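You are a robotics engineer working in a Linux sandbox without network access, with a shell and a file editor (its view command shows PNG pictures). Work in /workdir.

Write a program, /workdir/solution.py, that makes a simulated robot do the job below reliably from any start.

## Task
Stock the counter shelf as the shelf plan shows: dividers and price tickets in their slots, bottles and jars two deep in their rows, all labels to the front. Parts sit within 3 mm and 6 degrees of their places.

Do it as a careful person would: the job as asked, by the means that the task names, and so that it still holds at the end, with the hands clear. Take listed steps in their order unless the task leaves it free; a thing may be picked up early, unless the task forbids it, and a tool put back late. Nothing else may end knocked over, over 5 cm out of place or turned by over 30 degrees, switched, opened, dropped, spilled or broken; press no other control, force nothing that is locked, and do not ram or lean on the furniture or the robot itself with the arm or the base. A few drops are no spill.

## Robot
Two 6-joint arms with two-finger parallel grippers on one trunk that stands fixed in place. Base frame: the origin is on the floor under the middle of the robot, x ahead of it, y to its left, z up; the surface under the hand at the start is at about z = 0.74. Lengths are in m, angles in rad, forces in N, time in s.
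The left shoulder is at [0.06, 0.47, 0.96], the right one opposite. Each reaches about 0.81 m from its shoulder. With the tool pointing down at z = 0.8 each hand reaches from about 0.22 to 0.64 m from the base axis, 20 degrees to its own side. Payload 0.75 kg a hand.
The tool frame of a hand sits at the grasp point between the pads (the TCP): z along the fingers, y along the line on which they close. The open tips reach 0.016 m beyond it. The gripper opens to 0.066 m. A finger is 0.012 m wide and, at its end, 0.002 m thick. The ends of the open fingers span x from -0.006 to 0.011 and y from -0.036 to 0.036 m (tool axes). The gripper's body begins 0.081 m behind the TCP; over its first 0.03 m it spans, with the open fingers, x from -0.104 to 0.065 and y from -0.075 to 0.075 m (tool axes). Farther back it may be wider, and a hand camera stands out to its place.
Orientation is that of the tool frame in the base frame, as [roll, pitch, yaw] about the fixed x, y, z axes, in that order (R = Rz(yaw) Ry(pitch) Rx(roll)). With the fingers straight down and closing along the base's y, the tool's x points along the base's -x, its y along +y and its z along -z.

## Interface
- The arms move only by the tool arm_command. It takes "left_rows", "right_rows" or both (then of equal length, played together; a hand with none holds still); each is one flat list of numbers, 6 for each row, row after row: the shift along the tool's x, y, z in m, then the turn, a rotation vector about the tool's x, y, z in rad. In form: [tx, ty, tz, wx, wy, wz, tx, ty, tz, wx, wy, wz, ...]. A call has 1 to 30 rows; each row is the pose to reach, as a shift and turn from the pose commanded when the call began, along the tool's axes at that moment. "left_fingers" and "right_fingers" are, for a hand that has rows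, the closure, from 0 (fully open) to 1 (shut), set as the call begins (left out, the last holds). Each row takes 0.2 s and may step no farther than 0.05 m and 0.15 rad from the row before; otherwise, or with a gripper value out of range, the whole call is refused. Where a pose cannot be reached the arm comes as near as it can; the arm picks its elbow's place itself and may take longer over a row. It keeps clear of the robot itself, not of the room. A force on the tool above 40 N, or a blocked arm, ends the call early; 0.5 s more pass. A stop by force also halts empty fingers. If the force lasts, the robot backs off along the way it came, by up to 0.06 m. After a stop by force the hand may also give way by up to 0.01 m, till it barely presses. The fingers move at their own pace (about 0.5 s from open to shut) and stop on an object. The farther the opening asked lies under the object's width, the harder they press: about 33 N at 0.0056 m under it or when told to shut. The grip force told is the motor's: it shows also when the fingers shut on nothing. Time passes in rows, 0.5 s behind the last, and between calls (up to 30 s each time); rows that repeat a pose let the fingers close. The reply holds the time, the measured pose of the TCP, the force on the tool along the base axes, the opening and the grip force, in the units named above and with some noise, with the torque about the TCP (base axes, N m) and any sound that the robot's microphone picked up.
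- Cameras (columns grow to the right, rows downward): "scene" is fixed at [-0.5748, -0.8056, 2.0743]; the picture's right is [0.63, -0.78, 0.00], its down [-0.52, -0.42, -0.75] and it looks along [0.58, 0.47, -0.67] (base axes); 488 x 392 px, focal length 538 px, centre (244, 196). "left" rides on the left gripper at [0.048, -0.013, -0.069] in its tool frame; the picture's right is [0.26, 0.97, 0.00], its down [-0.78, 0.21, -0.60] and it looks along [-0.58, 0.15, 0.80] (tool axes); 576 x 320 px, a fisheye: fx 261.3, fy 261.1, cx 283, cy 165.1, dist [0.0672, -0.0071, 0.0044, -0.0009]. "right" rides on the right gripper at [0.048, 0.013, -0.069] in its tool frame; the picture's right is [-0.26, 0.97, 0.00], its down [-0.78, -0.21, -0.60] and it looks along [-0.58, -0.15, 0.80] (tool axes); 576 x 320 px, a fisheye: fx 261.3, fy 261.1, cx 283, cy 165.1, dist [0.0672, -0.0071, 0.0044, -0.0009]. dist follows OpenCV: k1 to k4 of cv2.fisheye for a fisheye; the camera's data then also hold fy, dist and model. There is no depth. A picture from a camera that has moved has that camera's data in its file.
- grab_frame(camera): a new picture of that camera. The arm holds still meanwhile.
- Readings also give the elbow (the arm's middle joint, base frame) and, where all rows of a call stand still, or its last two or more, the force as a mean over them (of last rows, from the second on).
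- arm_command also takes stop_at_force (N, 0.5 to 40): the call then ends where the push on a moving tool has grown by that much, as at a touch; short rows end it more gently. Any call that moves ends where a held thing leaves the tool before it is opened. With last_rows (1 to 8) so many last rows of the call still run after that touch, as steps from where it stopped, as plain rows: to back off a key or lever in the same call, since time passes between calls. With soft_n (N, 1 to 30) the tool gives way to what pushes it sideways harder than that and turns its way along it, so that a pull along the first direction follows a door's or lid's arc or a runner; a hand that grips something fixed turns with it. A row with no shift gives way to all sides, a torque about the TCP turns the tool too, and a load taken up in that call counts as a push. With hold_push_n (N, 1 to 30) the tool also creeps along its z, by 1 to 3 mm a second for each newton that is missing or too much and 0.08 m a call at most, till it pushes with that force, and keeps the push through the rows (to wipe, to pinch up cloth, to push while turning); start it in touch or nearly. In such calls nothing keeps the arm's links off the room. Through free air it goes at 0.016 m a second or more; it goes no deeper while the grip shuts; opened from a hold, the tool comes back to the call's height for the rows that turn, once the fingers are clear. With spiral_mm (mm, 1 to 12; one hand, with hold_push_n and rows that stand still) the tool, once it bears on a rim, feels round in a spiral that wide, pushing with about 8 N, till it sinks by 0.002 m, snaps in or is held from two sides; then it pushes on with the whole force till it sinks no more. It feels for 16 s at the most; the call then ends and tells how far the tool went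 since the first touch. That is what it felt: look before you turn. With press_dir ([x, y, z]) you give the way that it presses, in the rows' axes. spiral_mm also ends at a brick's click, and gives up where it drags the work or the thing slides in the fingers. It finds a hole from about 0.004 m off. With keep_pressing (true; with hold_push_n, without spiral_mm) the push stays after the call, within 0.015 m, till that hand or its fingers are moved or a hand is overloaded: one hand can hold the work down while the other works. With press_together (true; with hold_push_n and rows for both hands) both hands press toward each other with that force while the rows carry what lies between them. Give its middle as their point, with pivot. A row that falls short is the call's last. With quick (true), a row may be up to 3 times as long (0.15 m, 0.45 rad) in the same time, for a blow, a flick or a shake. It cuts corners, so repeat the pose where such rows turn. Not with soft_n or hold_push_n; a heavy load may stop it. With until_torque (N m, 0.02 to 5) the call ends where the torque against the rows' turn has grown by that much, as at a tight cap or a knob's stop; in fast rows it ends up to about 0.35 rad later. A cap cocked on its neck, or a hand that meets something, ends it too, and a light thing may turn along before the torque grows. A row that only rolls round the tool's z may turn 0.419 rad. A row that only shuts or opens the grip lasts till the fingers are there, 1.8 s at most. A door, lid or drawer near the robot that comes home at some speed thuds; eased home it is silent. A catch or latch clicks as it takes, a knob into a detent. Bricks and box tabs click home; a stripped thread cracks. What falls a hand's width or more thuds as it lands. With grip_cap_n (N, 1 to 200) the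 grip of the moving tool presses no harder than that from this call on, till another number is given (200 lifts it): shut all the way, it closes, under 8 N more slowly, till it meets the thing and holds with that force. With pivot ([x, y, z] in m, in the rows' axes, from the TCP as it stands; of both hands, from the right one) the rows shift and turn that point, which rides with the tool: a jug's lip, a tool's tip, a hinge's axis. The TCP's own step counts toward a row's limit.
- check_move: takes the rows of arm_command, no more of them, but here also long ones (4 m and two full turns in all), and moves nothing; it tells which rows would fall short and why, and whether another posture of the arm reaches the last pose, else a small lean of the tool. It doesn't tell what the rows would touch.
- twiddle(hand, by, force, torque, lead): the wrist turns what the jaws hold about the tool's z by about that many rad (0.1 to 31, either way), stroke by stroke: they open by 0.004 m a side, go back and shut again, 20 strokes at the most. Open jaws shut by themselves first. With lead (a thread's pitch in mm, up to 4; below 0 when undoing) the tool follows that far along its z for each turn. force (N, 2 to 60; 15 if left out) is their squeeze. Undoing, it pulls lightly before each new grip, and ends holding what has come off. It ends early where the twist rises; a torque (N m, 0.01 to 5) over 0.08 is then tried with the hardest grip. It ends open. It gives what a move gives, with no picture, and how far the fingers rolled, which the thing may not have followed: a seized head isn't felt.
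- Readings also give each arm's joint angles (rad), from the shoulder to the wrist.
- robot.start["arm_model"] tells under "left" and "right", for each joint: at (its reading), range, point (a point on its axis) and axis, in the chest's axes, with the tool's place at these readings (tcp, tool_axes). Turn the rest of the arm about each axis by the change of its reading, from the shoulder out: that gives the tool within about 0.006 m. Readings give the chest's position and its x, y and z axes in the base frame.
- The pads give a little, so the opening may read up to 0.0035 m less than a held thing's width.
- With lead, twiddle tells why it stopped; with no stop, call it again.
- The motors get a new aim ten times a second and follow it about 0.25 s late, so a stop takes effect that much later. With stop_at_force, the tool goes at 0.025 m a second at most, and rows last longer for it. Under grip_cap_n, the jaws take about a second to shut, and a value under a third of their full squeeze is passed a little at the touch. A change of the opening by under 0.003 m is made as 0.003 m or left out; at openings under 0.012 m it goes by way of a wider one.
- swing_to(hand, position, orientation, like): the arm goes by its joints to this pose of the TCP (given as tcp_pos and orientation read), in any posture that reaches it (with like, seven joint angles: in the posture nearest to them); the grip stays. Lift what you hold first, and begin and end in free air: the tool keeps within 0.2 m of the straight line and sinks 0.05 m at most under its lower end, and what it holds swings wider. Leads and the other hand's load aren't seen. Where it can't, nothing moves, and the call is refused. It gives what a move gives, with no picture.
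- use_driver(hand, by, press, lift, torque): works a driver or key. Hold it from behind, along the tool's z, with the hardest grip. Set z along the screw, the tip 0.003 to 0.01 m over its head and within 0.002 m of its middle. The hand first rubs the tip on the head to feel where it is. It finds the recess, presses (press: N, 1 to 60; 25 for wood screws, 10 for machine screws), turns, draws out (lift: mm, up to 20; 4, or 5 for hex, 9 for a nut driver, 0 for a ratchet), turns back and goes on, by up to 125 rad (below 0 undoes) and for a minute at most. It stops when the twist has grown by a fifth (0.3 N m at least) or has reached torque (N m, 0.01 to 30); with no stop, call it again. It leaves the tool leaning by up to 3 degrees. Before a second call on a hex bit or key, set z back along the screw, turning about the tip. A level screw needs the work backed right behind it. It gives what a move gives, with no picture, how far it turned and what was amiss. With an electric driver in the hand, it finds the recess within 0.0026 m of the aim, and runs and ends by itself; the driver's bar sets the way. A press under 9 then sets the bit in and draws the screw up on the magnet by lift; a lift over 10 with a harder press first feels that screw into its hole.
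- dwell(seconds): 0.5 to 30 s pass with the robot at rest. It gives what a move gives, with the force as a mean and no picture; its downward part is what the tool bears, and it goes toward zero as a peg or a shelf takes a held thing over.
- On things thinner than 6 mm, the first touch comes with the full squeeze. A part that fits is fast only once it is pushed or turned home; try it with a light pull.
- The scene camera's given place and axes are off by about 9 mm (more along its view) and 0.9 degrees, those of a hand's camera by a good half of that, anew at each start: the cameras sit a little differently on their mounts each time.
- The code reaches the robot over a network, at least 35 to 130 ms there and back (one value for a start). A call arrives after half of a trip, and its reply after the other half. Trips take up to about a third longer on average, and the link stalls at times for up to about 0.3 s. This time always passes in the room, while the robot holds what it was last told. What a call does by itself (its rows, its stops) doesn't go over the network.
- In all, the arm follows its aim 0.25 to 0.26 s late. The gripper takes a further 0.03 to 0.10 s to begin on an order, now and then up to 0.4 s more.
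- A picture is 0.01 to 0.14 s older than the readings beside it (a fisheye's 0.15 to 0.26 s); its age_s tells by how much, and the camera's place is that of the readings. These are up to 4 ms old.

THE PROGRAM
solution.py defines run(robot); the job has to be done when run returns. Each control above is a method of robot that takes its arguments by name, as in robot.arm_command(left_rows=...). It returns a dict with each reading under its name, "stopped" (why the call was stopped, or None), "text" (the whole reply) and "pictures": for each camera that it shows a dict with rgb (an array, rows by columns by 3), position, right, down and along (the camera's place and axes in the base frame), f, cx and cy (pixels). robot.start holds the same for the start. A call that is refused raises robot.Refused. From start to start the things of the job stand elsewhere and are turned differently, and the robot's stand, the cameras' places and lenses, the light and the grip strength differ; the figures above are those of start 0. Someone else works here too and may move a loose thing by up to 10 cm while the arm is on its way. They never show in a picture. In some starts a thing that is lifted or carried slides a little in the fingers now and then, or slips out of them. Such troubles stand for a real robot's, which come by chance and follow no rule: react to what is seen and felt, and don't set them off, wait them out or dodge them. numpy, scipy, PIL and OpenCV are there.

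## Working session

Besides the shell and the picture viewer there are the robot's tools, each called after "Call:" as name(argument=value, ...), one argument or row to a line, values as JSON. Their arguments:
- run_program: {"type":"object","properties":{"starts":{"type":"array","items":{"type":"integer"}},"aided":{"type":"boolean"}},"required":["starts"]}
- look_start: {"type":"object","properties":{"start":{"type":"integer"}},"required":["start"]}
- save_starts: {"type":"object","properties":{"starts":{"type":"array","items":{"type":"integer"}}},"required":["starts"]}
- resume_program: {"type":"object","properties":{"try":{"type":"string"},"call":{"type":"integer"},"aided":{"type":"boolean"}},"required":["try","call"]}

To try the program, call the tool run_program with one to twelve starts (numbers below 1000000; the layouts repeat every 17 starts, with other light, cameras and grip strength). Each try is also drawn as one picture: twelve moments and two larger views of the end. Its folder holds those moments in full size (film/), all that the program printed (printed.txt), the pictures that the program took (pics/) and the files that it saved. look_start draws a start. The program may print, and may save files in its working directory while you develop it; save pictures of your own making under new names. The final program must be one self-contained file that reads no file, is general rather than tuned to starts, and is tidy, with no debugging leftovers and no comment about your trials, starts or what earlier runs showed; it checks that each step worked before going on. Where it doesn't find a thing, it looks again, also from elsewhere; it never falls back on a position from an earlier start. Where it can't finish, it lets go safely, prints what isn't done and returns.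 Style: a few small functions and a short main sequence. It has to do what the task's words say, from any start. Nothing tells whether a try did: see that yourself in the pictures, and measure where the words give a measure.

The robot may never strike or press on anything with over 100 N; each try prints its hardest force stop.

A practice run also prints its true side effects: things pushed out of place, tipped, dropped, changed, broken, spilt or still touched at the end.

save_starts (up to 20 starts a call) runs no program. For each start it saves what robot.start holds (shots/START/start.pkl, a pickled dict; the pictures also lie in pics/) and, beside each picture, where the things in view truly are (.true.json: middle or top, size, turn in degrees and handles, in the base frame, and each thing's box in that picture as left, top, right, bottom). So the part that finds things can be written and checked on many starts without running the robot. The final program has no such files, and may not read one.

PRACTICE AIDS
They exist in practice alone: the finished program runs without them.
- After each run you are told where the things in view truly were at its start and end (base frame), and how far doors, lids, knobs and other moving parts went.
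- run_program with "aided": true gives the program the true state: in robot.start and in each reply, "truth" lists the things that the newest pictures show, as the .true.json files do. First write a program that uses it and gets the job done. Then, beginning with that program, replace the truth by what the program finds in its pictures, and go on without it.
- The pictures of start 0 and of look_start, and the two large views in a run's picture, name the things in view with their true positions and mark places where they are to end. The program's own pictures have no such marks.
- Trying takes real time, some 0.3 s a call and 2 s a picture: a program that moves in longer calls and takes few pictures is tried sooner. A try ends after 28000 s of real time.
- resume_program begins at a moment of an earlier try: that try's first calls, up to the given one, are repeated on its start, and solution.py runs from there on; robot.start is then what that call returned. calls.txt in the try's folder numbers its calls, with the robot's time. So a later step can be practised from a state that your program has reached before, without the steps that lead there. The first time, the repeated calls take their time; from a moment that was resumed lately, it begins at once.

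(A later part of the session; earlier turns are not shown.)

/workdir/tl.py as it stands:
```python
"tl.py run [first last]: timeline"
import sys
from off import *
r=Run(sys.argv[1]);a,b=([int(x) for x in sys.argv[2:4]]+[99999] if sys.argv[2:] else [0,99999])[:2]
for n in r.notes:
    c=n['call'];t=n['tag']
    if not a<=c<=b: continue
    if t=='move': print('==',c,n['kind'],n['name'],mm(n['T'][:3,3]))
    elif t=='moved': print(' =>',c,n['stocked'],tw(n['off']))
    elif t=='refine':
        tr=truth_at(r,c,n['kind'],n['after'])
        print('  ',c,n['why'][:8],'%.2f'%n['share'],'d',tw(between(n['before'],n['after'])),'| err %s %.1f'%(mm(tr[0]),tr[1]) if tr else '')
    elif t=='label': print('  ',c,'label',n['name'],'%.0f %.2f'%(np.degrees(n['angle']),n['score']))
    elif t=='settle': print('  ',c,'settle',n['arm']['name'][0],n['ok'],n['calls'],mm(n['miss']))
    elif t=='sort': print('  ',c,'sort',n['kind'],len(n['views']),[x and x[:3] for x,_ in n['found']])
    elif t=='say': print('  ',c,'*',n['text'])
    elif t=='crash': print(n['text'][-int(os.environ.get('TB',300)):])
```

Call:
run_program(
  starts=[95,96,92,97,87,89,93,85,88,99,100,101],
  aided=true,
)

```text
start 95: the program ran to its end; ended at 2577 s after 1129 calls; force stops 0; side effects: none; picture: runs/022_start95/film.png
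truly, at the start (base frame, m): shelf divider middle [0.477, 0.423, 0.778], turned -16.0 degrees; shelf divider middle [0.466, 0.387, 0.778], turned -16.0 degrees; shelf divider middle [0.455, 0.35, 0.778], turned -16.0 degrees; shelf divider middle [0.445, 0.314, 0.778], turned -16.0 degrees; herb price ticket middle [0.444, 0.184, 0.772], turned -87.0 degrees; cheese price ticket middle [0.449, 0.102, 0.772], turned -87.0 degrees; coriander price ticket middle [0.454, 0.019, 0.772], turned -87.0 degrees; tandoori price ticket middle [0.459, -0.064, 0.772], turned -87.0 degrees; coriander sauce bottle middle [0.748, 0.378, 0.842], turned -58.0 degrees; coriander sauce bottle middle [0.744, 0.302, 0.842], turned -103.0 degrees; coriander sauce bottle middle [0.824, 0.374, 0.842], turned -143.0 degrees; coriander sauce bottle middle [0.82, 0.298, 0.842], turned -73.0 degrees; herb dip jar middle [0.486, -0.253, 0.788], turned -127.0 degrees; tandoori dip jar middle [0.476, -0.337, 0.788], turned -82.0 degrees; cheese dip jar middle [0.57, -0.264, 0.788], turned -57.0 degrees; herb dip jar middle [0.56, -0.347, 0.788], turned -92.0 degrees
truly, at the end (base frame, m): shelf divider middle [0.62, -0.095, 0.788], turned -180.0 degrees; shelf divider middle [0.62, -0.015, 0.788], turned -180.0 degrees; shelf divider middle [0.62, 0.065, 0.788], turned 0.0 degrees; shelf divider middle [0.62, 0.145, 0.788], turned 0.0 degrees; herb price ticket middle [0.54, -0.055, 0.794], turned -90.0 degrees; cheese price ticket middle [0.54, -0.135, 0.794], turned -90.0 degrees; coriander price ticket middle [0.54, 0.145, 0.794], turned -90.0 degrees; tandoori price ticket middle [0.54, 0.025, 0.794], turned -90.0 degrees; coriander sauce bottle middle [0.656, 0.184, 0.868], turned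 -89.0 degrees; coriander sauce bottle middle [0.655, 0.105, 0.868], turned -89.0 degrees; coriander sauce bottle middle [0.585, 0.186, 0.868], turned -89.0 degrees; coriander sauce bottle middle [0.585, 0.102, 0.868], turned -88.0 degrees; herb dip jar middle [0.655, -0.055, 0.814], turned -91.0 degrees; tandoori dip jar middle [0.655, 0.022, 0.814], turned -91.0 degrees; cheese dip jar middle [0.655, -0.135, 0.814], turned -90.0 degrees; herb dip jar middle [0.585, -0.055, 0.814], turned -89.0 degrees
235 divider does not go into its slot
1059 and can bring the tandoori jar to its place
1113 and can bring the tandoori jar to its place
D+ D+ D- D+ D+ T+ T+ T+ T+ B+ B- B+ B- B- B+ B- B- B+ J- J+ J+ J+ J+ J+ J+ B+ J- J- J- J- J- J+ J- J+ B+ J- J+

start 96: the program ran to its end; ended at 3029 s after 1227 calls; force stops 0; side effects: none; picture: runs/022_start96/film.png
truly, at the start (base frame, m): shelf divider middle [0.54, 0.442, 0.778], turned -1.0 degrees; shelf divider middle [0.54, 0.404, 0.778], turned -1.0 degrees; shelf divider middle [0.54, 0.366, 0.778], turned -1.0 degrees; shelf divider middle [0.539, 0.328, 0.778], turned -1.0 degrees; herb price ticket middle [0.467, 0.182, 0.772], turned -92.0 degrees; cheese price ticket middle [0.463, 0.099, 0.772], turned -92.0 degrees; coriander price ticket middle [0.459, 0.016, 0.772], turned -92.0 degrees; tandoori price ticket middle [0.456, -0.067, 0.772], turned -92.0 degrees; coriander sauce bottle middle [0.711, 0.402, 0.842], turned -76.0 degrees; coriander sauce bottle middle [0.684, 0.331, 0.842], turned -121.0 degrees; coriander sauce bottle middle [0.782, 0.375, 0.842], turned -161.0 degrees; coriander sauce bottle middle [0.755, 0.304, 0.842], turned -91.0 degrees; herb dip jar middle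 [0.497, -0.273, 0.788], turned -136.0 degrees; tandoori dip jar middle [0.473, -0.353, 0.788], turned -91.0 degrees; cheese dip jar middle [0.578, -0.296, 0.788], turned -66.0 degrees; herb dip jar middle [0.555, -0.377, 0.788], turned -101.0 degrees
truly, at the end (base frame, m): shelf divider middle [0.62, -0.015, 0.788], turned 180.0 degrees; shelf divider middle [0.62, -0.095, 0.788], turned -180.0 degrees; shelf divider middle [0.62, 0.065, 0.788], turned 0.0 degrees; shelf divider middle [0.62, 0.145, 0.788], turned 0.0 degrees; herb price ticket middle [0.54, -0.055, 0.794], turned -90.0 degrees; cheese price ticket middle [0.54, -0.135, 0.794], turned -90.0 degrees; coriander price ticket middle [0.54, 0.145, 0.794], turned -90.0 degrees; tandoori price ticket middle [0.54, 0.025, 0.794], turned -90.0 degrees; coriander sauce bottle middle [0.656, 0.184, 0.868], turned -88.0 degrees; coriander sauce bottle middle [0.656, 0.104, 0.868], turned -89.0 degrees; coriander sauce bottle middle [0.585, 0.184, 0.868], turned -89.0 degrees; coriander sauce bottle middle [0.584, 0.106, 0.868], turned -89.0 degrees; herb dip jar middle [0.656, -0.057, 0.814], turned -90.0 degrees; tandoori dip jar middle [0.658, 0.025, 0.814], turned -94.0 degrees; cheese dip jar middle [0.654, -0.134, 0.814], turned -91.0 degrees; herb dip jar middle [0.585, -0.054, 0.814], turned -91.0 degrees
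142 divider is not seen where it should be
654 and can bring the tandoori jar to its place
666 and can bring the tandoori jar to its place
Not done: 1 of the 6 jars.
D+ D+ D- D+ D+ T+ T+ T+ T+ B+ B+ B- B- B+ B- B- B+ J- J- J- J- J- J- J- J- J- J- J- J+ J- J+ J+ J- J- J+ J- J+ J- J- J- J- J- J- J- B+ J- J- J- J- J- J- J-

start 92: the program ran to its end; ended at 2298 s after 1053 calls; force stops 0; side effects: none; picture: runs/022_start92/film.png
truly, at the start (base frame, m): shelf divider middle [0.401, 0.286, 0.778], turned 15.0 degrees; shelf divider middle [0.411, 0.249, 0.778], turned 15.0 degrees; shelf divider middle [0.421, 0.212, 0.778], turned 15.0 degrees; shelf divider middle [0.431, 0.175, 0.778], turned 15.0 degrees; herb price ticket middle [0.408, 0.058, 0.772], turned -84.0 degrees; cheese price ticket middle [0.416, -0.025, 0.772], turned -84.0 degrees; coriander price ticket middle [0.425, -0.107, 0.772], turned -84.0 degrees; tandoori price ticket middle [0.433, -0.19, 0.772], turned -84.0 degrees; coriander sauce bottle middle [0.664, 0.286, 0.842], turned -41.0 degrees; coriander sauce bottle middle [0.683, 0.213, 0.842], turned -86.0 degrees; coriander sauce bottle middle [0.738, 0.305, 0.842], turned -126.0 degrees; coriander sauce bottle middle [0.757, 0.231, 0.842], turned -56.0 degrees; herb dip jar middle [0.47, -0.337, 0.788], turned -154.0 degrees; tandoori dip jar middle [0.423, -0.406, 0.788], turned -109.0 degrees; cheese dip jar middle [0.541, -0.384, 0.788], turned -84.0 degrees; herb dip jar middle [0.494, -0.454, 0.788], turned -119.0 degrees
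truly, at the end (base frame, m): shelf divider middle [0.57, 0.045, 0.788], turned 180.0 degrees; shelf divider middle [0.57, -0.035, 0.788], turned -180.0 degrees; shelf divider middle [0.57, -0.115, 0.788], turned 180.0 degrees; shelf divider middle [0.57, -0.195, 0.788], turned -180.0 degrees; herb price ticket middle [0.49, -0.155, 0.794], turned -90.0 degrees; cheese price ticket middle [0.49, -0.235, 0.794], turned -90.0 degrees; coriander price ticket middle [0.49, 0.045, 0.794], turned -90.0 degrees; tandoori price ticket middle [0.49, -0.075, 0.794], turned -90.0 degrees; coriander sauce bottle middle [0.603, 0.006, 0.868], turned -90.0 degrees; coriander sauce bottle middle [0.605, 0.085, 0.868], turned -88.0 degrees; coriander sauce bottle middle [0.534, 0.004, 0.868], turned -89.0 degrees; coriander sauce bottle middle [0.535, 0.086, 0.868], turned -87.0 degrees; herb dip jar middle [0.606, -0.155, 0.814], turned -90.0 degrees; tandoori dip jar middle [0.605, -0.075, 0.814], turned -91.0 degrees; cheese dip jar middle [0.605, -0.234, 0.814], turned -89.0 degrees; herb dip jar middle [0.535, -0.154, 0.814], turned -90.0 degrees
D- D+ D+ D+ D+ T+ T+ T+ T+ B- B- B- B- B- B+ B- B- B+ B- B+ B- B- B+ J- J+ J- J- J+ J+ J+ J+ J+

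start 97: the program ran to its end; ended at 3462 s after 1534 calls; force stops 0; side effects: none; picture: runs/022_start97/film.png
truly, at the start (base frame, m): shelf divider middle [0.457, 0.368, 0.778], turned -6.0 degrees; shelf divider middle [0.454, 0.33, 0.778], turned -6.0 degrees; shelf divider middle [0.45, 0.293, 0.778], turned -6.0 degrees; shelf divider middle [0.446, 0.255, 0.778], turned -6.0 degrees; herb price ticket middle [0.385, 0.125, 0.772], turned -97.0 degrees; cheese price ticket middle [0.375, 0.043, 0.772], turned -97.0 degrees; coriander price ticket middle [0.365, -0.039, 0.772], turned -97.0 degrees; tandoori price ticket middle [0.355, -0.122, 0.772], turned -97.0 degrees; coriander sauce bottle middle [0.638, 0.324, 0.842], turned -71.0 degrees; coriander sauce bottle middle [0.617, 0.251, 0.842], turned -116.0 degrees; coriander sauce bottle middle [0.711, 0.303, 0.842], turned -156.0 degrees; coriander sauce bottle middle [0.69, 0.23, 0.842], turned -86.0 degrees; herb dip jar middle [0.421, -0.321, 0.788], turned -142.0 degrees; tandoori dip jar middle [0.389, -0.399, 0.788], turned -97.0 degrees; cheese dip jar middle [0.5, -0.354, 0.788], turned -72.0 degrees; herb dip jar middle [0.468, -0.432, 0.788], turned -107.0 degrees
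truly, at the end (base frame, m): shelf divider middle [0.57, -0.145, 0.788], turned -180.0 degrees; shelf divider middle [0.57, -0.065, 0.788], turned 180.0 degrees; shelf divider middle [0.57, 0.015, 0.788], turned 0.0 degrees; shelf divider middle [0.57, 0.095, 0.788], turned 0.0 degrees; herb price ticket middle [0.49, -0.105, 0.794], turned -90.0 degrees; cheese price ticket middle [0.49, -0.185, 0.794], turned -90.0 degrees; coriander price ticket middle [0.49, 0.095, 0.794], turned -90.0 degrees; tandoori price ticket middle [0.49, -0.025, 0.794], turned -90.0 degrees; coriander sauce bottle middle [0.605, 0.134, 0.868], turned -90.0 degrees; coriander sauce bottle middle [0.606, 0.056, 0.868], turned -89.0 degrees; coriander sauce bottle middle [0.535, 0.135, 0.868], turned -86.0 degrees; coriander sauce bottle middle [0.535, 0.054, 0.868], turned -89.0 degrees; herb dip jar middle [0.603, -0.106, 0.814], turned -89.0 degrees; tandoori dip jar middle [0.612, -0.024, 0.814], turned -87.0 degrees; cheese dip jar middle [0.603, -0.185, 0.814], turned -90.0 degrees; herb dip jar middle [0.536, -0.103, 0.814], turned -91.0 degrees
534 left arm has stopped: stopped in row 8 (left hand): the 
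584 left arm has stopped: stopped in row 7 (left hand): the 
712 left arm has stopped: stopped in row 7 (left hand): the 
Not done: 1 of the 6 jars.
D+ D+ D+ D+ T+ T+ T+ T+ B- B- B- B- B+ B- B- B+ B- B- B- B- B+ B- B- B- B- B+ J- J- J+ J- J- J+ J+ J- J+ J- J+ J- J- J- J- J- J- J- J- J- J- J- J- J+ J-

start 87: the program ran to its end; ended at 1830 s after 840 calls; force stops 0; side effects: none; picture: runs/022_start87/film.png
truly, at the start (base frame, m): shelf divider middle [0.362, 0.271, 0.778], turned -6.0 degrees; shelf divider middle [0.358, 0.233, 0.778], turned -6.0 degrees; shelf divider middle [0.354, 0.195, 0.778], turned -6.0 degrees; shelf divider middle [0.35, 0.158, 0.778], turned -6.0 degrees; herb price ticket middle [0.359, -0.047, 0.772], turned -90.0 degrees; cheese price ticket middle [0.359, -0.13, 0.772], turned -90.0 degrees; coriander price ticket middle [0.358, -0.213, 0.772], turned -90.0 degrees; tandoori price ticket middle [0.358, -0.296, 0.772], turned -90.0 degrees; coriander sauce bottle middle [0.614, 0.132, 0.842], turned -22.0 degrees; coriander sauce bottle middle [0.656, 0.068, 0.842], turned -67.0 degrees; coriander sauce bottle middle [0.678, 0.173, 0.842], turned -107.0 degrees; coriander sauce bottle middle [0.72, 0.11, 0.842], turned -37.0 degrees; herb dip jar middle [0.405, -0.483, 0.788], turned -104.0 degrees; tandoori dip jar middle [0.427, -0.563, 0.788], turned -59.0 degrees; cheese dip jar middle [0.487, -0.46, 0.788], turned -34.0 degrees; herb dip jar middle [0.509, -0.541, 0.788], turned -69.0 degrees
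truly, at the end (base frame, m): shelf divider middle [0.52, -0.245, 0.788], turned 180.0 degrees; shelf divider middle [0.52, -0.165, 0.788], turned 180.0 degrees; shelf divider middle [0.52, -0.085, 0.788], turned -180.0 degrees; shelf divider middle [0.52, -0.005, 0.788], turned 0.0 degrees; herb price ticket middle [0.44, -0.205, 0.794], turned -90.0 degrees; cheese price ticket middle [0.44, -0.285, 0.794], turned -90.0 degrees; coriander price ticket middle [0.44, -0.005, 0.794], turned -90.0 degrees; tandoori price ticket middle [0.44, -0.125, 0.794], turned -90.0 degrees; coriander sauce bottle middle [0.555, -0.045, 0.868], turned -90.0 degrees; coriander sauce bottle middle [0.554, 0.035, 0.868], turned -91.0 degrees; coriander sauce bottle middle [0.486, -0.045, 0.868], turned -89.0 degrees; coriander sauce bottle middle [0.484, 0.035, 0.868], turned -88.0 degrees; herb dip jar middle [0.555, -0.204, 0.814], turned -90.0 degrees; tandoori dip jar middle [0.555, -0.125, 0.814], turned -92.0 degrees; cheese dip jar middle [0.554, -0.284, 0.814], turned -89.0 degrees; herb dip jar middle [0.484, -0.205, 0.814], turned -91.0 degrees
D+ D+ D+ D+ T+ T+ T+ T+ B+ B- B- B+ B+ B- B- B+ J+ J- J+ J+ J- J- J+ J+ J+

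start 89: the program ran to its end; ended at 2439 s after 1132 calls; force stops 0; side effects: none; picture: runs/022_start89/film.png
truly, at the start (base frame, m): shelf divider middle [0.391, 0.252, 0.778], turned 2.0 degrees; shelf divider middle [0.393, 0.214, 0.778], turned 2.0 degrees; shelf divider middle [0.394, 0.176, 0.778], turned 2.0 degrees; shelf divider middle [0.396, 0.138, 0.778], turned 2.0 degrees; herb price ticket middle [0.35, -0.027, 0.772], turned -89.0 degrees; cheese price ticket middle [0.351, -0.11, 0.772], turned -89.0 degrees; coriander price ticket middle [0.352, -0.193, 0.772], turned -89.0 degrees; tandoori price ticket middle [0.353, -0.276, 0.772], turned -89.0 degrees; coriander sauce bottle middle [0.565, 0.231, 0.842], turned -66.0 degrees; coriander sauce bottle middle [0.55, 0.156, 0.842], turned -111.0 degrees; coriander sauce bottle middle [0.639, 0.216, 0.842], turned -151.0 degrees; coriander sauce bottle middle [0.624, 0.142, 0.842], turned -81.0 degrees; herb dip jar middle [0.505, -0.405, 0.788], turned -143.0 degrees; tandoori dip jar middle [0.472, -0.482, 0.788], turned -98.0 degrees; cheese dip jar middle [0.583, -0.438, 0.788], turned -73.0 degrees; herb dip jar middle [0.55, -0.515, 0.788], turned -108.0 degrees
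truly, at the end (base frame, m): shelf divider middle [0.57, -0.005, 0.788], turned 0.0 degrees; shelf divider middle [0.57, -0.085, 0.788], turned 180.0 degrees; shelf divider middle [0.57, -0.165, 0.788], turned 180.0 degrees; shelf divider middle [0.57, -0.245, 0.788], turned -180.0 degrees; herb price ticket middle [0.49, -0.205, 0.794], turned -90.0 degrees; cheese price ticket middle [0.49, -0.285, 0.794], turned -90.0 degrees; coriander price ticket middle [0.49, -0.005, 0.794], turned -90.0 degrees; tandoori price ticket middle [0.49, -0.125, 0.794], turned -90.0 degrees; coriander sauce bottle middle [0.605, 0.037, 0.868], turned -89.0 degrees; coriander sauce bottle middle [0.607, -0.045, 0.868], turned -88.0 degrees; coriander sauce bottle middle [0.533, 0.036, 0.868], turned -90.0 degrees; coriander sauce bottle middle [0.535, -0.044, 0.868], turned -90.0 degrees; herb dip jar middle [0.605, -0.206, 0.814], turned -90.0 degrees; tandoori dip jar middle [0.605, -0.125, 0.814], turned -92.0 degrees; cheese dip jar middle [0.605, -0.285, 0.814], turned -90.0 degrees; herb dip jar middle [0.536, -0.206, 0.814], turned -91.0 degrees
124 right arm has stopped: out of reach
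181 right arm has stopped: out of reach
190 divider is not seen where it should be
D+ D- D+ D- D- D+ D+ T+ T+ T+ T+ B- B+ B- B- B- B- B+ B+ B- B- B- B- B- B- B- B- B+ J+ J+ J- J+ J- J+ J- J- J+ J+ B+

start 93: the program ran to its end; ended at 1476 s after 685 calls; force stops 0; side effects: none; picture: runs/022_start93/film.png
truly, at the start (base frame, m): shelf divider middle [0.404, 0.333, 0.778], turned 12.0 degrees; shelf divider middle [0.412, 0.296, 0.778], turned 12.0 degrees; shelf divider middle [0.42, 0.259, 0.778], turned 12.0 degrees; shelf divider middle [0.429, 0.221, 0.778], turned 12.0 degrees; herb price ticket middle [0.38, 0.082, 0.772], turned -91.0 degrees; cheese price ticket middle [0.379, -0.001, 0.772], turned -91.0 degrees; coriander price ticket middle [0.378, -0.084, 0.772], turned -91.0 degrees; tandoori price ticket middle [0.376, -0.167, 0.772], turned -91.0 degrees; coriander sauce bottle middle [0.6, 0.351, 0.842], turned -61.0 degrees; coriander sauce bottle middle [0.592, 0.275, 0.842], turned -106.0 degrees; coriander sauce bottle middle [0.676, 0.342, 0.842], turned -146.0 degrees; coriander sauce bottle middle [0.667, 0.267, 0.842], turned -76.0 degrees; herb dip jar middle [0.406, -0.31, 0.788], turned -139.0 degrees; tandoori dip jar middle [0.379, -0.389, 0.788], turned -94.0 degrees; cheese dip jar middle [0.486, -0.337, 0.788], turned -69.0 degrees; herb dip jar middle [0.459, -0.416, 0.788], turned -104.0 degrees
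truly, at the end (base frame, m): shelf divider middle [0.57, 0.095, 0.788], turned -180.0 degrees; shelf divider middle [0.57, 0.015, 0.788], turned 0.0 degrees; shelf divider middle [0.57, -0.065, 0.788], turned -180.0 degrees; shelf divider middle [0.57, -0.145, 0.788], turned -180.0 degrees; herb price ticket middle [0.49, -0.104, 0.794], turned -90.0 degrees; cheese price ticket middle [0.49, -0.184, 0.794], turned -90.0 degrees; coriander price ticket middle [0.49, 0.095, 0.794], turned -90.0 degrees; tandoori price ticket middle [0.49, -0.024, 0.794], turned -90.0 degrees; coriander sauce bottle middle [0.605, 0.136, 0.868], turned -89.0 degrees; coriander sauce bottle middle [0.606, 0.054, 0.868], turned -89.0 degrees; coriander sauce bottle middle [0.536, 0.135, 0.868], turned -88.0 degrees; coriander sauce bottle middle [0.535, 0.055, 0.868], turned -91.0 degrees; herb dip jar middle [0.605, -0.105, 0.814], turned -90.0 degrees; tandoori dip jar middle [0.604, -0.026, 0.814], turned -90.0 degrees; cheese dip jar middle [0.605, -0.184, 0.814], turned -90.0 degrees; herb dip jar middle [0.536, -0.105, 0.814], turned -91.0 degrees
D+ D+ D+ D+ T+ T+ T+ T+ B+ B+ B+ B+ J+ J+ J- J+ J+ J+ J- J+

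start 85: the program ran to its end; ended at 2207 s after 974 calls; force stops 0; side effects: promo tandoori on the floor; picture: runs/022_start85/film.png
truly, at the start (base frame, m): shelf divider middle [0.411, 0.341, 0.778], turned 13.0 degrees; shelf divider middle [0.42, 0.304, 0.778], turned 13.0 degrees; shelf divider middle [0.429, 0.267, 0.778], turned 13.0 degrees; shelf divider middle [0.437, 0.23, 0.778], turned 13.0 degrees; herb price ticket middle [0.378, 0.078, 0.772], turned -98.0 degrees; cheese price ticket middle [0.366, -0.004, 0.772], turned -98.0 degrees; coriander price ticket middle [0.354, -0.087, 0.772], turned -98.0 degrees; tandoori price ticket middle [0.343, -0.169, 0.772], turned -98.0 degrees; coriander sauce bottle middle [0.619, 0.32, 0.842], turned -69.0 degrees; coriander sauce bottle middle [0.6, 0.247, 0.842], turned -114.0 degrees; coriander sauce bottle middle [0.692, 0.301, 0.842], turned -154.0 degrees; coriander sauce bottle middle [0.673, 0.228, 0.842], turned -84.0 degrees; herb dip jar middle [0.382, -0.296, 0.788], turned -136.0 degrees; tandoori dip jar middle [0.359, -0.377, 0.788], turned -91.0 degrees; cheese dip jar middle [0.464, -0.319, 0.788], turned -66.0 degrees; herb dip jar middle [0.441, -0.4, 0.788], turned -101.0 degrees
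truly, at the end (base frame, m): shelf divider middle [0.52, 0.095, 0.788], turned -180.0 degrees; shelf divider middle [0.52, 0.015, 0.788], turned 0.0 degrees; shelf divider middle [0.52, -0.065, 0.788], turned -180.0 degrees; shelf divider middle [0.52, -0.145, 0.788], turned -180.0 degrees; herb price ticket middle [0.44, -0.105, 0.794], turned -90.0 degrees; cheese price ticket middle [0.44, -0.185, 0.794], turned -90.0 degrees; coriander price ticket middle [0.44, 0.095, 0.794], turned -90.0 degrees; tandoori price ticket middle [0.44, -0.025, 0.794], turned -90.0 degrees; coriander sauce bottle middle [0.554, 0.134, 0.868], turned -89.0 degrees; coriander sauce bottle middle [0.555, 0.054, 0.868], turned -89.0 degrees; coriander sauce bottle middle [0.485, 0.134, 0.868], turned -90.0 degrees; coriander sauce bottle middle [0.484, 0.056, 0.868], turned -89.0 degrees; herb dip jar middle [0.556, -0.107, 0.814], turned -90.0 degrees; cheese dip jar middle [0.555, -0.185, 0.814], turned -91.0 degrees; herb dip jar middle [0.485, -0.104, 0.814], turned -90.0 degrees; tandoori dip jar middle [0.555, -0.023, 0.814], turned -86.0 degrees
571 right arm has stopped: stopped in row 16 (right hand): t
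594 right arm has stopped: stopped in row 7 (right hand): th
Not done: 1 of the 6 jars.
D+ D+ D+ D+ T+ T+ T+ T+ B+ B+ B- B+ B- B- B- B+ J- J- J- J+ J+ J+ J- J+ J+ B+

start 88: the program ran to its end; ended at 1966 s after 937 calls; force stops 0; side effects: none; picture: runs/022_start88/film.png
truly, at the start (base frame, m): shelf divider middle [0.418, 0.457, 0.778], turned 0.0 degrees; shelf divider middle [0.417, 0.419, 0.778], turned 0.0 degrees; shelf divider middle [0.417, 0.381, 0.778], turned 0.0 degrees; shelf divider middle [0.417, 0.343, 0.778], turned 0.0 degrees; herb price ticket middle [0.309, 0.169, 0.772], turned -75.0 degrees; cheese price ticket middle [0.329, 0.088, 0.772], turned -75.0 degrees; coriander price ticket middle [0.35, 0.008, 0.772], turned -75.0 degrees; tandoori price ticket middle [0.371, -0.072, 0.772], turned -75.0 degrees; coriander sauce bottle middle [0.565, 0.456, 0.842], turned -63.0 degrees; coriander sauce bottle middle [0.555, 0.381, 0.842], turned -108.0 degrees; coriander sauce bottle middle [0.64, 0.446, 0.842], turned -148.0 degrees; coriander sauce bottle middle [0.63, 0.371, 0.842], turned -78.0 degrees; herb dip jar middle [0.407, -0.211, 0.788], turned -139.0 degrees; tandoori dip jar middle [0.379, -0.29, 0.788], turned -94.0 degrees; cheese dip jar middle [0.487, -0.239, 0.788], turned -69.0 degrees; herb dip jar middle [0.459, -0.318, 0.788], turned -104.0 degrees
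truly, at the end (base frame, m): shelf divider middle [0.52, 0.115, 0.788], turned 0.0 degrees; shelf divider middle [0.52, -0.045, 0.788], turned -180.0 degrees; shelf divider middle [0.52, 0.035, 0.788], turned 0.0 degrees; shelf divider middle [0.52, 0.195, 0.788], turned 0.0 degrees; herb price ticket middle [0.44, -0.005, 0.794], turned -90.0 degrees; cheese price ticket middle [0.44, -0.085, 0.794], turned -91.0 degrees; coriander price ticket middle [0.44, 0.195, 0.794], turned -90.0 degrees; tandoori price ticket middle [0.44, 0.075, 0.794], turned -90.0 degrees; coriander sauce bottle middle [0.556, 0.234, 0.868], turned -90.0 degrees; coriander sauce bottle middle [0.554, 0.156, 0.868], turned -90.0 degrees; coriander sauce bottle middle [0.484, 0.235, 0.868], turned -86.0 degrees; coriander sauce bottle middle [0.487, 0.156, 0.868], turned -89.0 degrees; herb dip jar middle [0.555, -0.004, 0.814], turned -90.0 degrees; tandoori dip jar middle [0.555, 0.075, 0.814], turned -89.0 degrees; cheese dip jar middle [0.555, -0.085, 0.814], turned -90.0 degrees; herb dip jar middle [0.485, -0.005, 0.814], turned -92.0 degrees
697 right arm has stopped: stopped in row 8 (right hand): th
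D+ D+ D+ D+ T- T+ T+ T+ T+ B+ B+ B+ B- B+ J- J- J- J+ J- J- J- J+ J+ J+ J- J+ J- J+

start 99: the program ran to its end; ended at 1722 s after 776 calls; force stops 0; side effects: none; picture: runs/022_start99/film.png
truly, at the start (base frame, m): shelf divider middle [0.429, 0.357, 0.778], turned -23.0 degrees; shelf divider middle [0.414, 0.322, 0.778], turned -23.0 degrees; shelf divider middle [0.399, 0.287, 0.778], turned -23.0 degrees; shelf divider middle [0.384, 0.252, 0.778], turned -23.0 degrees; herb price ticket middle [0.356, 0.114, 0.772], turned -83.0 degrees; cheese price ticket middle [0.366, 0.031, 0.772], turned -83.0 degrees; coriander price ticket middle [0.376, -0.051, 0.772], turned -83.0 degrees; tandoori price ticket middle [0.386, -0.133, 0.772], turned -83.0 degrees; coriander sauce bottle middle [0.642, 0.346, 0.842], turned -68.0 degrees; coriander sauce bottle middle [0.625, 0.272, 0.842], turned -113.0 degrees; coriander sauce bottle middle [0.716, 0.329, 0.842], turned -153.0 degrees; coriander sauce bottle middle [0.699, 0.255, 0.842], turned -83.0 degrees; herb dip jar middle [0.356, -0.365, 0.788], turned -110.0 degrees; tandoori dip jar middle [0.371, -0.448, 0.788], turned -65.0 degrees; cheese dip jar middle [0.44, -0.35, 0.788], turned -40.0 degrees; herb dip jar middle [0.455, -0.432, 0.788], turned -75.0 degrees
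truly, at the end (base frame, m): shelf divider middle [0.521, -0.145, 0.788], turned 180.0 degrees; shelf divider middle [0.521, -0.065, 0.788], turned -180.0 degrees; shelf divider middle [0.52, 0.015, 0.788], turned 180.0 degrees; shelf divider middle [0.52, 0.095, 0.788], turned -180.0 degrees; herb price ticket middle [0.44, -0.104, 0.794], turned -90.0 degrees; cheese price ticket middle [0.44, -0.184, 0.794], turned -90.0 degrees; coriander price ticket middle [0.44, 0.095, 0.794], turned -90.0 degrees; tandoori price ticket middle [0.44, -0.025, 0.794], turned -90.0 degrees; coriander sauce bottle middle [0.555, 0.136, 0.868], turned -91.0 degrees; coriander sauce bottle middle [0.556, 0.057, 0.868], turned -89.0 degrees; coriander sauce bottle middle [0.485, 0.135, 0.868], turned -89.0 degrees; coriander sauce bottle middle [0.485, 0.056, 0.868], turned -92.0 degrees; herb dip jar middle [0.555, -0.105, 0.814], turned -91.0 degrees; tandoori dip jar middle [0.554, -0.025, 0.814], turned -91.0 degrees; cheese dip jar middle [0.555, -0.184, 0.814], turned -89.0 degrees; herb dip jar middle [0.485, -0.105, 0.814], turned -89.0 degrees
D+ D+ D+ D+ T+ T+ T+ T+ B- B+ B+ B+ B- B- B- B+ J- J+ J+ J+ J+ J+ J+

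start 100: the program ran to its end; ended at 1672 s after 781 calls; force stops 0; side effects: none; picture: runs/022_start100/film.png
truly, at the start (base frame, m): shelf divider middle [0.343, 0.463, 0.778], turned 2.0 degrees; shelf divider middle [0.344, 0.425, 0.778], turned 2.0 degrees; shelf divider middle [0.346, 0.387, 0.778], turned 2.0 degrees; shelf divider middle [0.347, 0.349, 0.778], turned 2.0 degrees; herb price ticket middle [0.319, 0.151, 0.772], turned -76.0 degrees; cheese price ticket middle [0.34, 0.071, 0.772], turned -76.0 degrees; coriander price ticket middle [0.361, -0.01, 0.772], turned -76.0 degrees; tandoori price ticket middle [0.381, -0.09, 0.772], turned -76.0 degrees; coriander sauce bottle middle [0.504, 0.432, 0.842], turned -53.0 degrees; coriander sauce bottle middle [0.506, 0.356, 0.842], turned -98.0 degrees; coriander sauce bottle middle [0.58, 0.434, 0.842], turned -138.0 degrees; coriander sauce bottle middle [0.582, 0.358, 0.842], turned -68.0 degrees; herb dip jar middle [0.415, -0.23, 0.788], turned -122.0 degrees; tandoori dip jar middle [0.412, -0.314, 0.788], turned -77.0 degrees; cheese dip jar middle [0.5, -0.233, 0.788], turned -52.0 degrees; herb dip jar middle [0.497, -0.317, 0.788], turned -87.0 degrees
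truly, at the end (base frame, m): shelf divider middle [0.52, 0.195, 0.788], turned 0.0 degrees; shelf divider middle [0.52, 0.115, 0.788], turned -180.0 degrees; shelf divider middle [0.52, 0.035, 0.788], turned 0.0 degrees; shelf divider middle [0.52, -0.045, 0.788], turned -180.0 degrees; herb price ticket middle [0.44, -0.005, 0.794], turned -90.0 degrees; cheese price ticket middle [0.44, -0.085, 0.794], turned -90.0 degrees; coriander price ticket middle [0.44, 0.195, 0.794], turned -90.0 degrees; tandoori price ticket middle [0.44, 0.075, 0.794], turned -90.0 degrees; coriander sauce bottle middle [0.555, 0.156, 0.868], turned -91.0 degrees; coriander sauce bottle middle [0.556, 0.235, 0.868], turned -89.0 degrees; coriander sauce bottle middle [0.486, 0.154, 0.868], turned -89.0 degrees; coriander sauce bottle middle [0.485, 0.235, 0.868], turned -89.0 degrees; herb dip jar middle [0.555, -0.005, 0.814], turned -91.0 degrees; tandoori dip jar middle [0.555, 0.074, 0.814], turned -90.0 degrees; cheese dip jar middle [0.554, -0.087, 0.814], turned -91.0 degrees; herb dip jar middle [0.484, -0.005, 0.814], turned -89.0 degrees
340 left arm has stopped: stopped in row 6 (left hand): the 
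D+ D+ D+ D+ T+ T+ T+ T+ B- B+ B+ B+ B+ J+ J+ J+ J- J- J- J+ J+ J- J+

start 101: the program ran to its end; ended at 1571 s after 724 calls; force stops 0; side effects: none; picture: runs/022_start101/film.png
truly, at the start (base frame, m): shelf divider middle [0.346, 0.282, 0.778], turned -3.0 degrees; shelf divider middle [0.344, 0.244, 0.778], turned -3.0 degrees; shelf divider middle [0.343, 0.207, 0.778], turned -3.0 degrees; shelf divider middle [0.341, 0.169, 0.778], turned -3.0 degrees; herb price ticket middle [0.327, 0.082, 0.772], turned -87.0 degrees; cheese price ticket middle [0.332, -0.001, 0.772], turned -87.0 degrees; coriander price ticket middle [0.337, -0.084, 0.772], turned -87.0 degrees; tandoori price ticket middle [0.342, -0.167, 0.772], turned -87.0 degrees; coriander sauce bottle middle [0.5, 0.302, 0.842], turned -50.0 degrees; coriander sauce bottle middle [0.507, 0.226, 0.842], turned -95.0 degrees; coriander sauce bottle middle [0.576, 0.309, 0.842], turned -135.0 degrees; coriander sauce bottle middle [0.582, 0.233, 0.842], turned -65.0 degrees; herb dip jar middle [0.324, -0.418, 0.788], turned -105.0 degrees; tandoori dip jar middle [0.346, -0.499, 0.788], turned -60.0 degrees; cheese dip jar middle [0.406, -0.396, 0.788], turned -35.0 degrees; herb dip jar middle [0.428, -0.477, 0.788], turned -70.0 degrees
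truly, at the end (base frame, m): shelf divider middle [0.52, -0.195, 0.788], turned -180.0 degrees; shelf divider middle [0.52, -0.115, 0.788], turned -180.0 degrees; shelf divider middle [0.52, -0.035, 0.788], turned 0.0 degrees; shelf divider middle [0.52, 0.045, 0.788], turned 0.0 degrees; herb price ticket middle [0.44, -0.155, 0.794], turned -90.0 degrees; cheese price ticket middle [0.44, -0.235, 0.794], turned -90.0 degrees; coriander price ticket middle [0.44, 0.045, 0.794], turned -90.0 degrees; tandoori price ticket middle [0.44, -0.075, 0.794], turned -90.0 degrees; coriander sauce bottle middle [0.557, 0.006, 0.868], turned -89.0 degrees; coriander sauce bottle middle [0.555, 0.084, 0.868], turned -88.0 degrees; coriander sauce bottle middle [0.484, 0.005, 0.868], turned -88.0 degrees; coriander sauce bottle middle [0.485, 0.085, 0.868], turned -90.0 degrees; herb dip jar middle [0.555, -0.155, 0.814], turned -90.0 degrees; tandoori dip jar middle [0.554, -0.076, 0.814], turned -90.0 degrees; cheese dip jar middle [0.554, -0.235, 0.814], turned -90.0 degrees; herb dip jar middle [0.485, -0.156, 0.814], turned -90.0 degrees
D+ D+ D+ D+ T+ T+ T+ T+ B- B- B+ B+ B+ B+ J+ J+ J+ J+ J- J+ J+
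```

```bash
cd /workdir && export OMP_NUM_THREADS=1 OPENBLAS_NUM_THREADS=1; python3 tl.py 022_start85 545 640 | cut -c1-190; cat tmp/u1.py
```

```text
   549 inspect 0.70 d -0.0 2.2 0.2/0.5 0.0 0.0 | err 2.1 0.8 0.7 -0.9
   549 label coriander -4 0.90
   554 settle l True 3 0.5 0.8 -0.2
   560 set_down 0.75 d 0.3 -2.9 -0.0/0.0 0.0 0.0 | err 0.2 0.2 -0.0 0.0
   560 label coriander 0 0.88
 => 560 True -0.1 -1.8 -0.0/0.0 0.0 0.0
== 560 Jar tandoori -72.1 -352.7 831.7
   563 look_clo 0.81 d -0.5 1.0 0.2/-0.0 0.0 -0.0 | err -1.5 0.4 -0.0 91.0
   563 label tandoori -90 0.91
   563 * pick r tilt 40 heading 35 cam under
   566 take 0.93 d 0.4 0.2 -0.4/-0.0 -0.0 -0.0 | err -1.3 -0.0 -0.4 1.0
   569 settle r True 2 -0.4 0.8 0.9
 => 571 False 350.0 -126.8 -4.0/0.4 0.3 0.2
   571 * TROUBLE the right arm has stopped: stopped in row 16 (right hand): the held thing left the tool; the commanded pose is now the measured one @move_container>pick>rise>trace>follow>se
   578 sort Jar 1 ['che', 'her', 'tan', 'che', 'che', 'tan']
   580 sort Jar 2 ['her', 'tan', 'che', 'tan', 'her', 'che']
   582 sort Jar 3 ['tan', 'her', 'che', 'her', 'che', 'tan']
== 582 Jar tandoori -73.8 -351.3 831.9
   584 look_clo 0.84 d -0.0 1.4 0.2/0.0 0.0 -0.0 | err -1.8 1.1 0.1 91.0
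   584 label tandoori -90 0.92
   584 * pick r tilt 40 heading 50 cam over
   587 take 0.94 d 0.4 -0.3 -0.4/0.0 0.0 -0.0 | err -2.1 0.7 -0.3 1.0
   590 settle r True 2 -0.2 -0.7 0.0
 => 594 False 372.5 -123.8 108.2/0.7 0.0 0.2
   594 * TROUBLE the right arm has stopped: stopped in row 7 (right hand): the held thing left the tool; the commanded pose is now the measured one @move_container>set_down>carry>go>follow>s
   601 sort Jar 1 ['che', 'che', 'her', 'tan', 'tan']
   603 sort Jar 2 ['her', 'tan', 'che', 'che', 'her']
   605 sort Jar 3 ['her', 'tan', 'che', 'che', 'her']
   608 sort Jar 4 ['her', 'tan', 'her', 'che', 'che']
   610 sort Jar 5 ['her', 'che', 'tan', 'che', 'her']
   615 sort Jar 1 []
   618 sort Jar 2 []
   620 sort Jar 3 []
   623 sort Jar 4 []
   626 sort Jar 5 []
== 626 Jar herb 10.2 -375.9 831.8
   629 look_clo 0.88 d 1.4 1.8 -1.5/-0.0 0.0 -0.0 | err 0.6 0.9 -1.7 101.0
   629 label herb -101 0.90
   629 * pick r tilt 30 heading 129 cam over
   633 take 0.87 d 2.2 -2.0 1.4/-0.0 0.0 0.0 | err -1.8 -0.8 -0.3 0.0
   636 settle r True 2 0.2 -0.2 1.4
import sys;sys.path.insert(0,'/workdir')
from off import *
r=Run(sys.argv[1]);a,b=map(int,sys.argv[2:4])
F={n['call']:n for n in r.tagged('follow')}
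for i in range(a,min(b+1,len(r.log))):
    nm,args,rep=r.log[i]
    if nm=='grab_frame': continue
    h='left' if 'left_rows' in args or args.get('hand')=='left' else 'right'
    t=rep.get('text','');t=' | '.join(l for l in t.split('\n') if not any(l.startswith(k) for k in('left_','right_','time','chest')))
    print(i,nm[:3],h[0],len(args.get(h+'_rows',[]))//6,np.delete(rep.get(h+'_joint angles',np.zeros(7)),2),'cmd',F[i]['command'] if i in F else '',rep.get(h+'_force'),t[:330])
```

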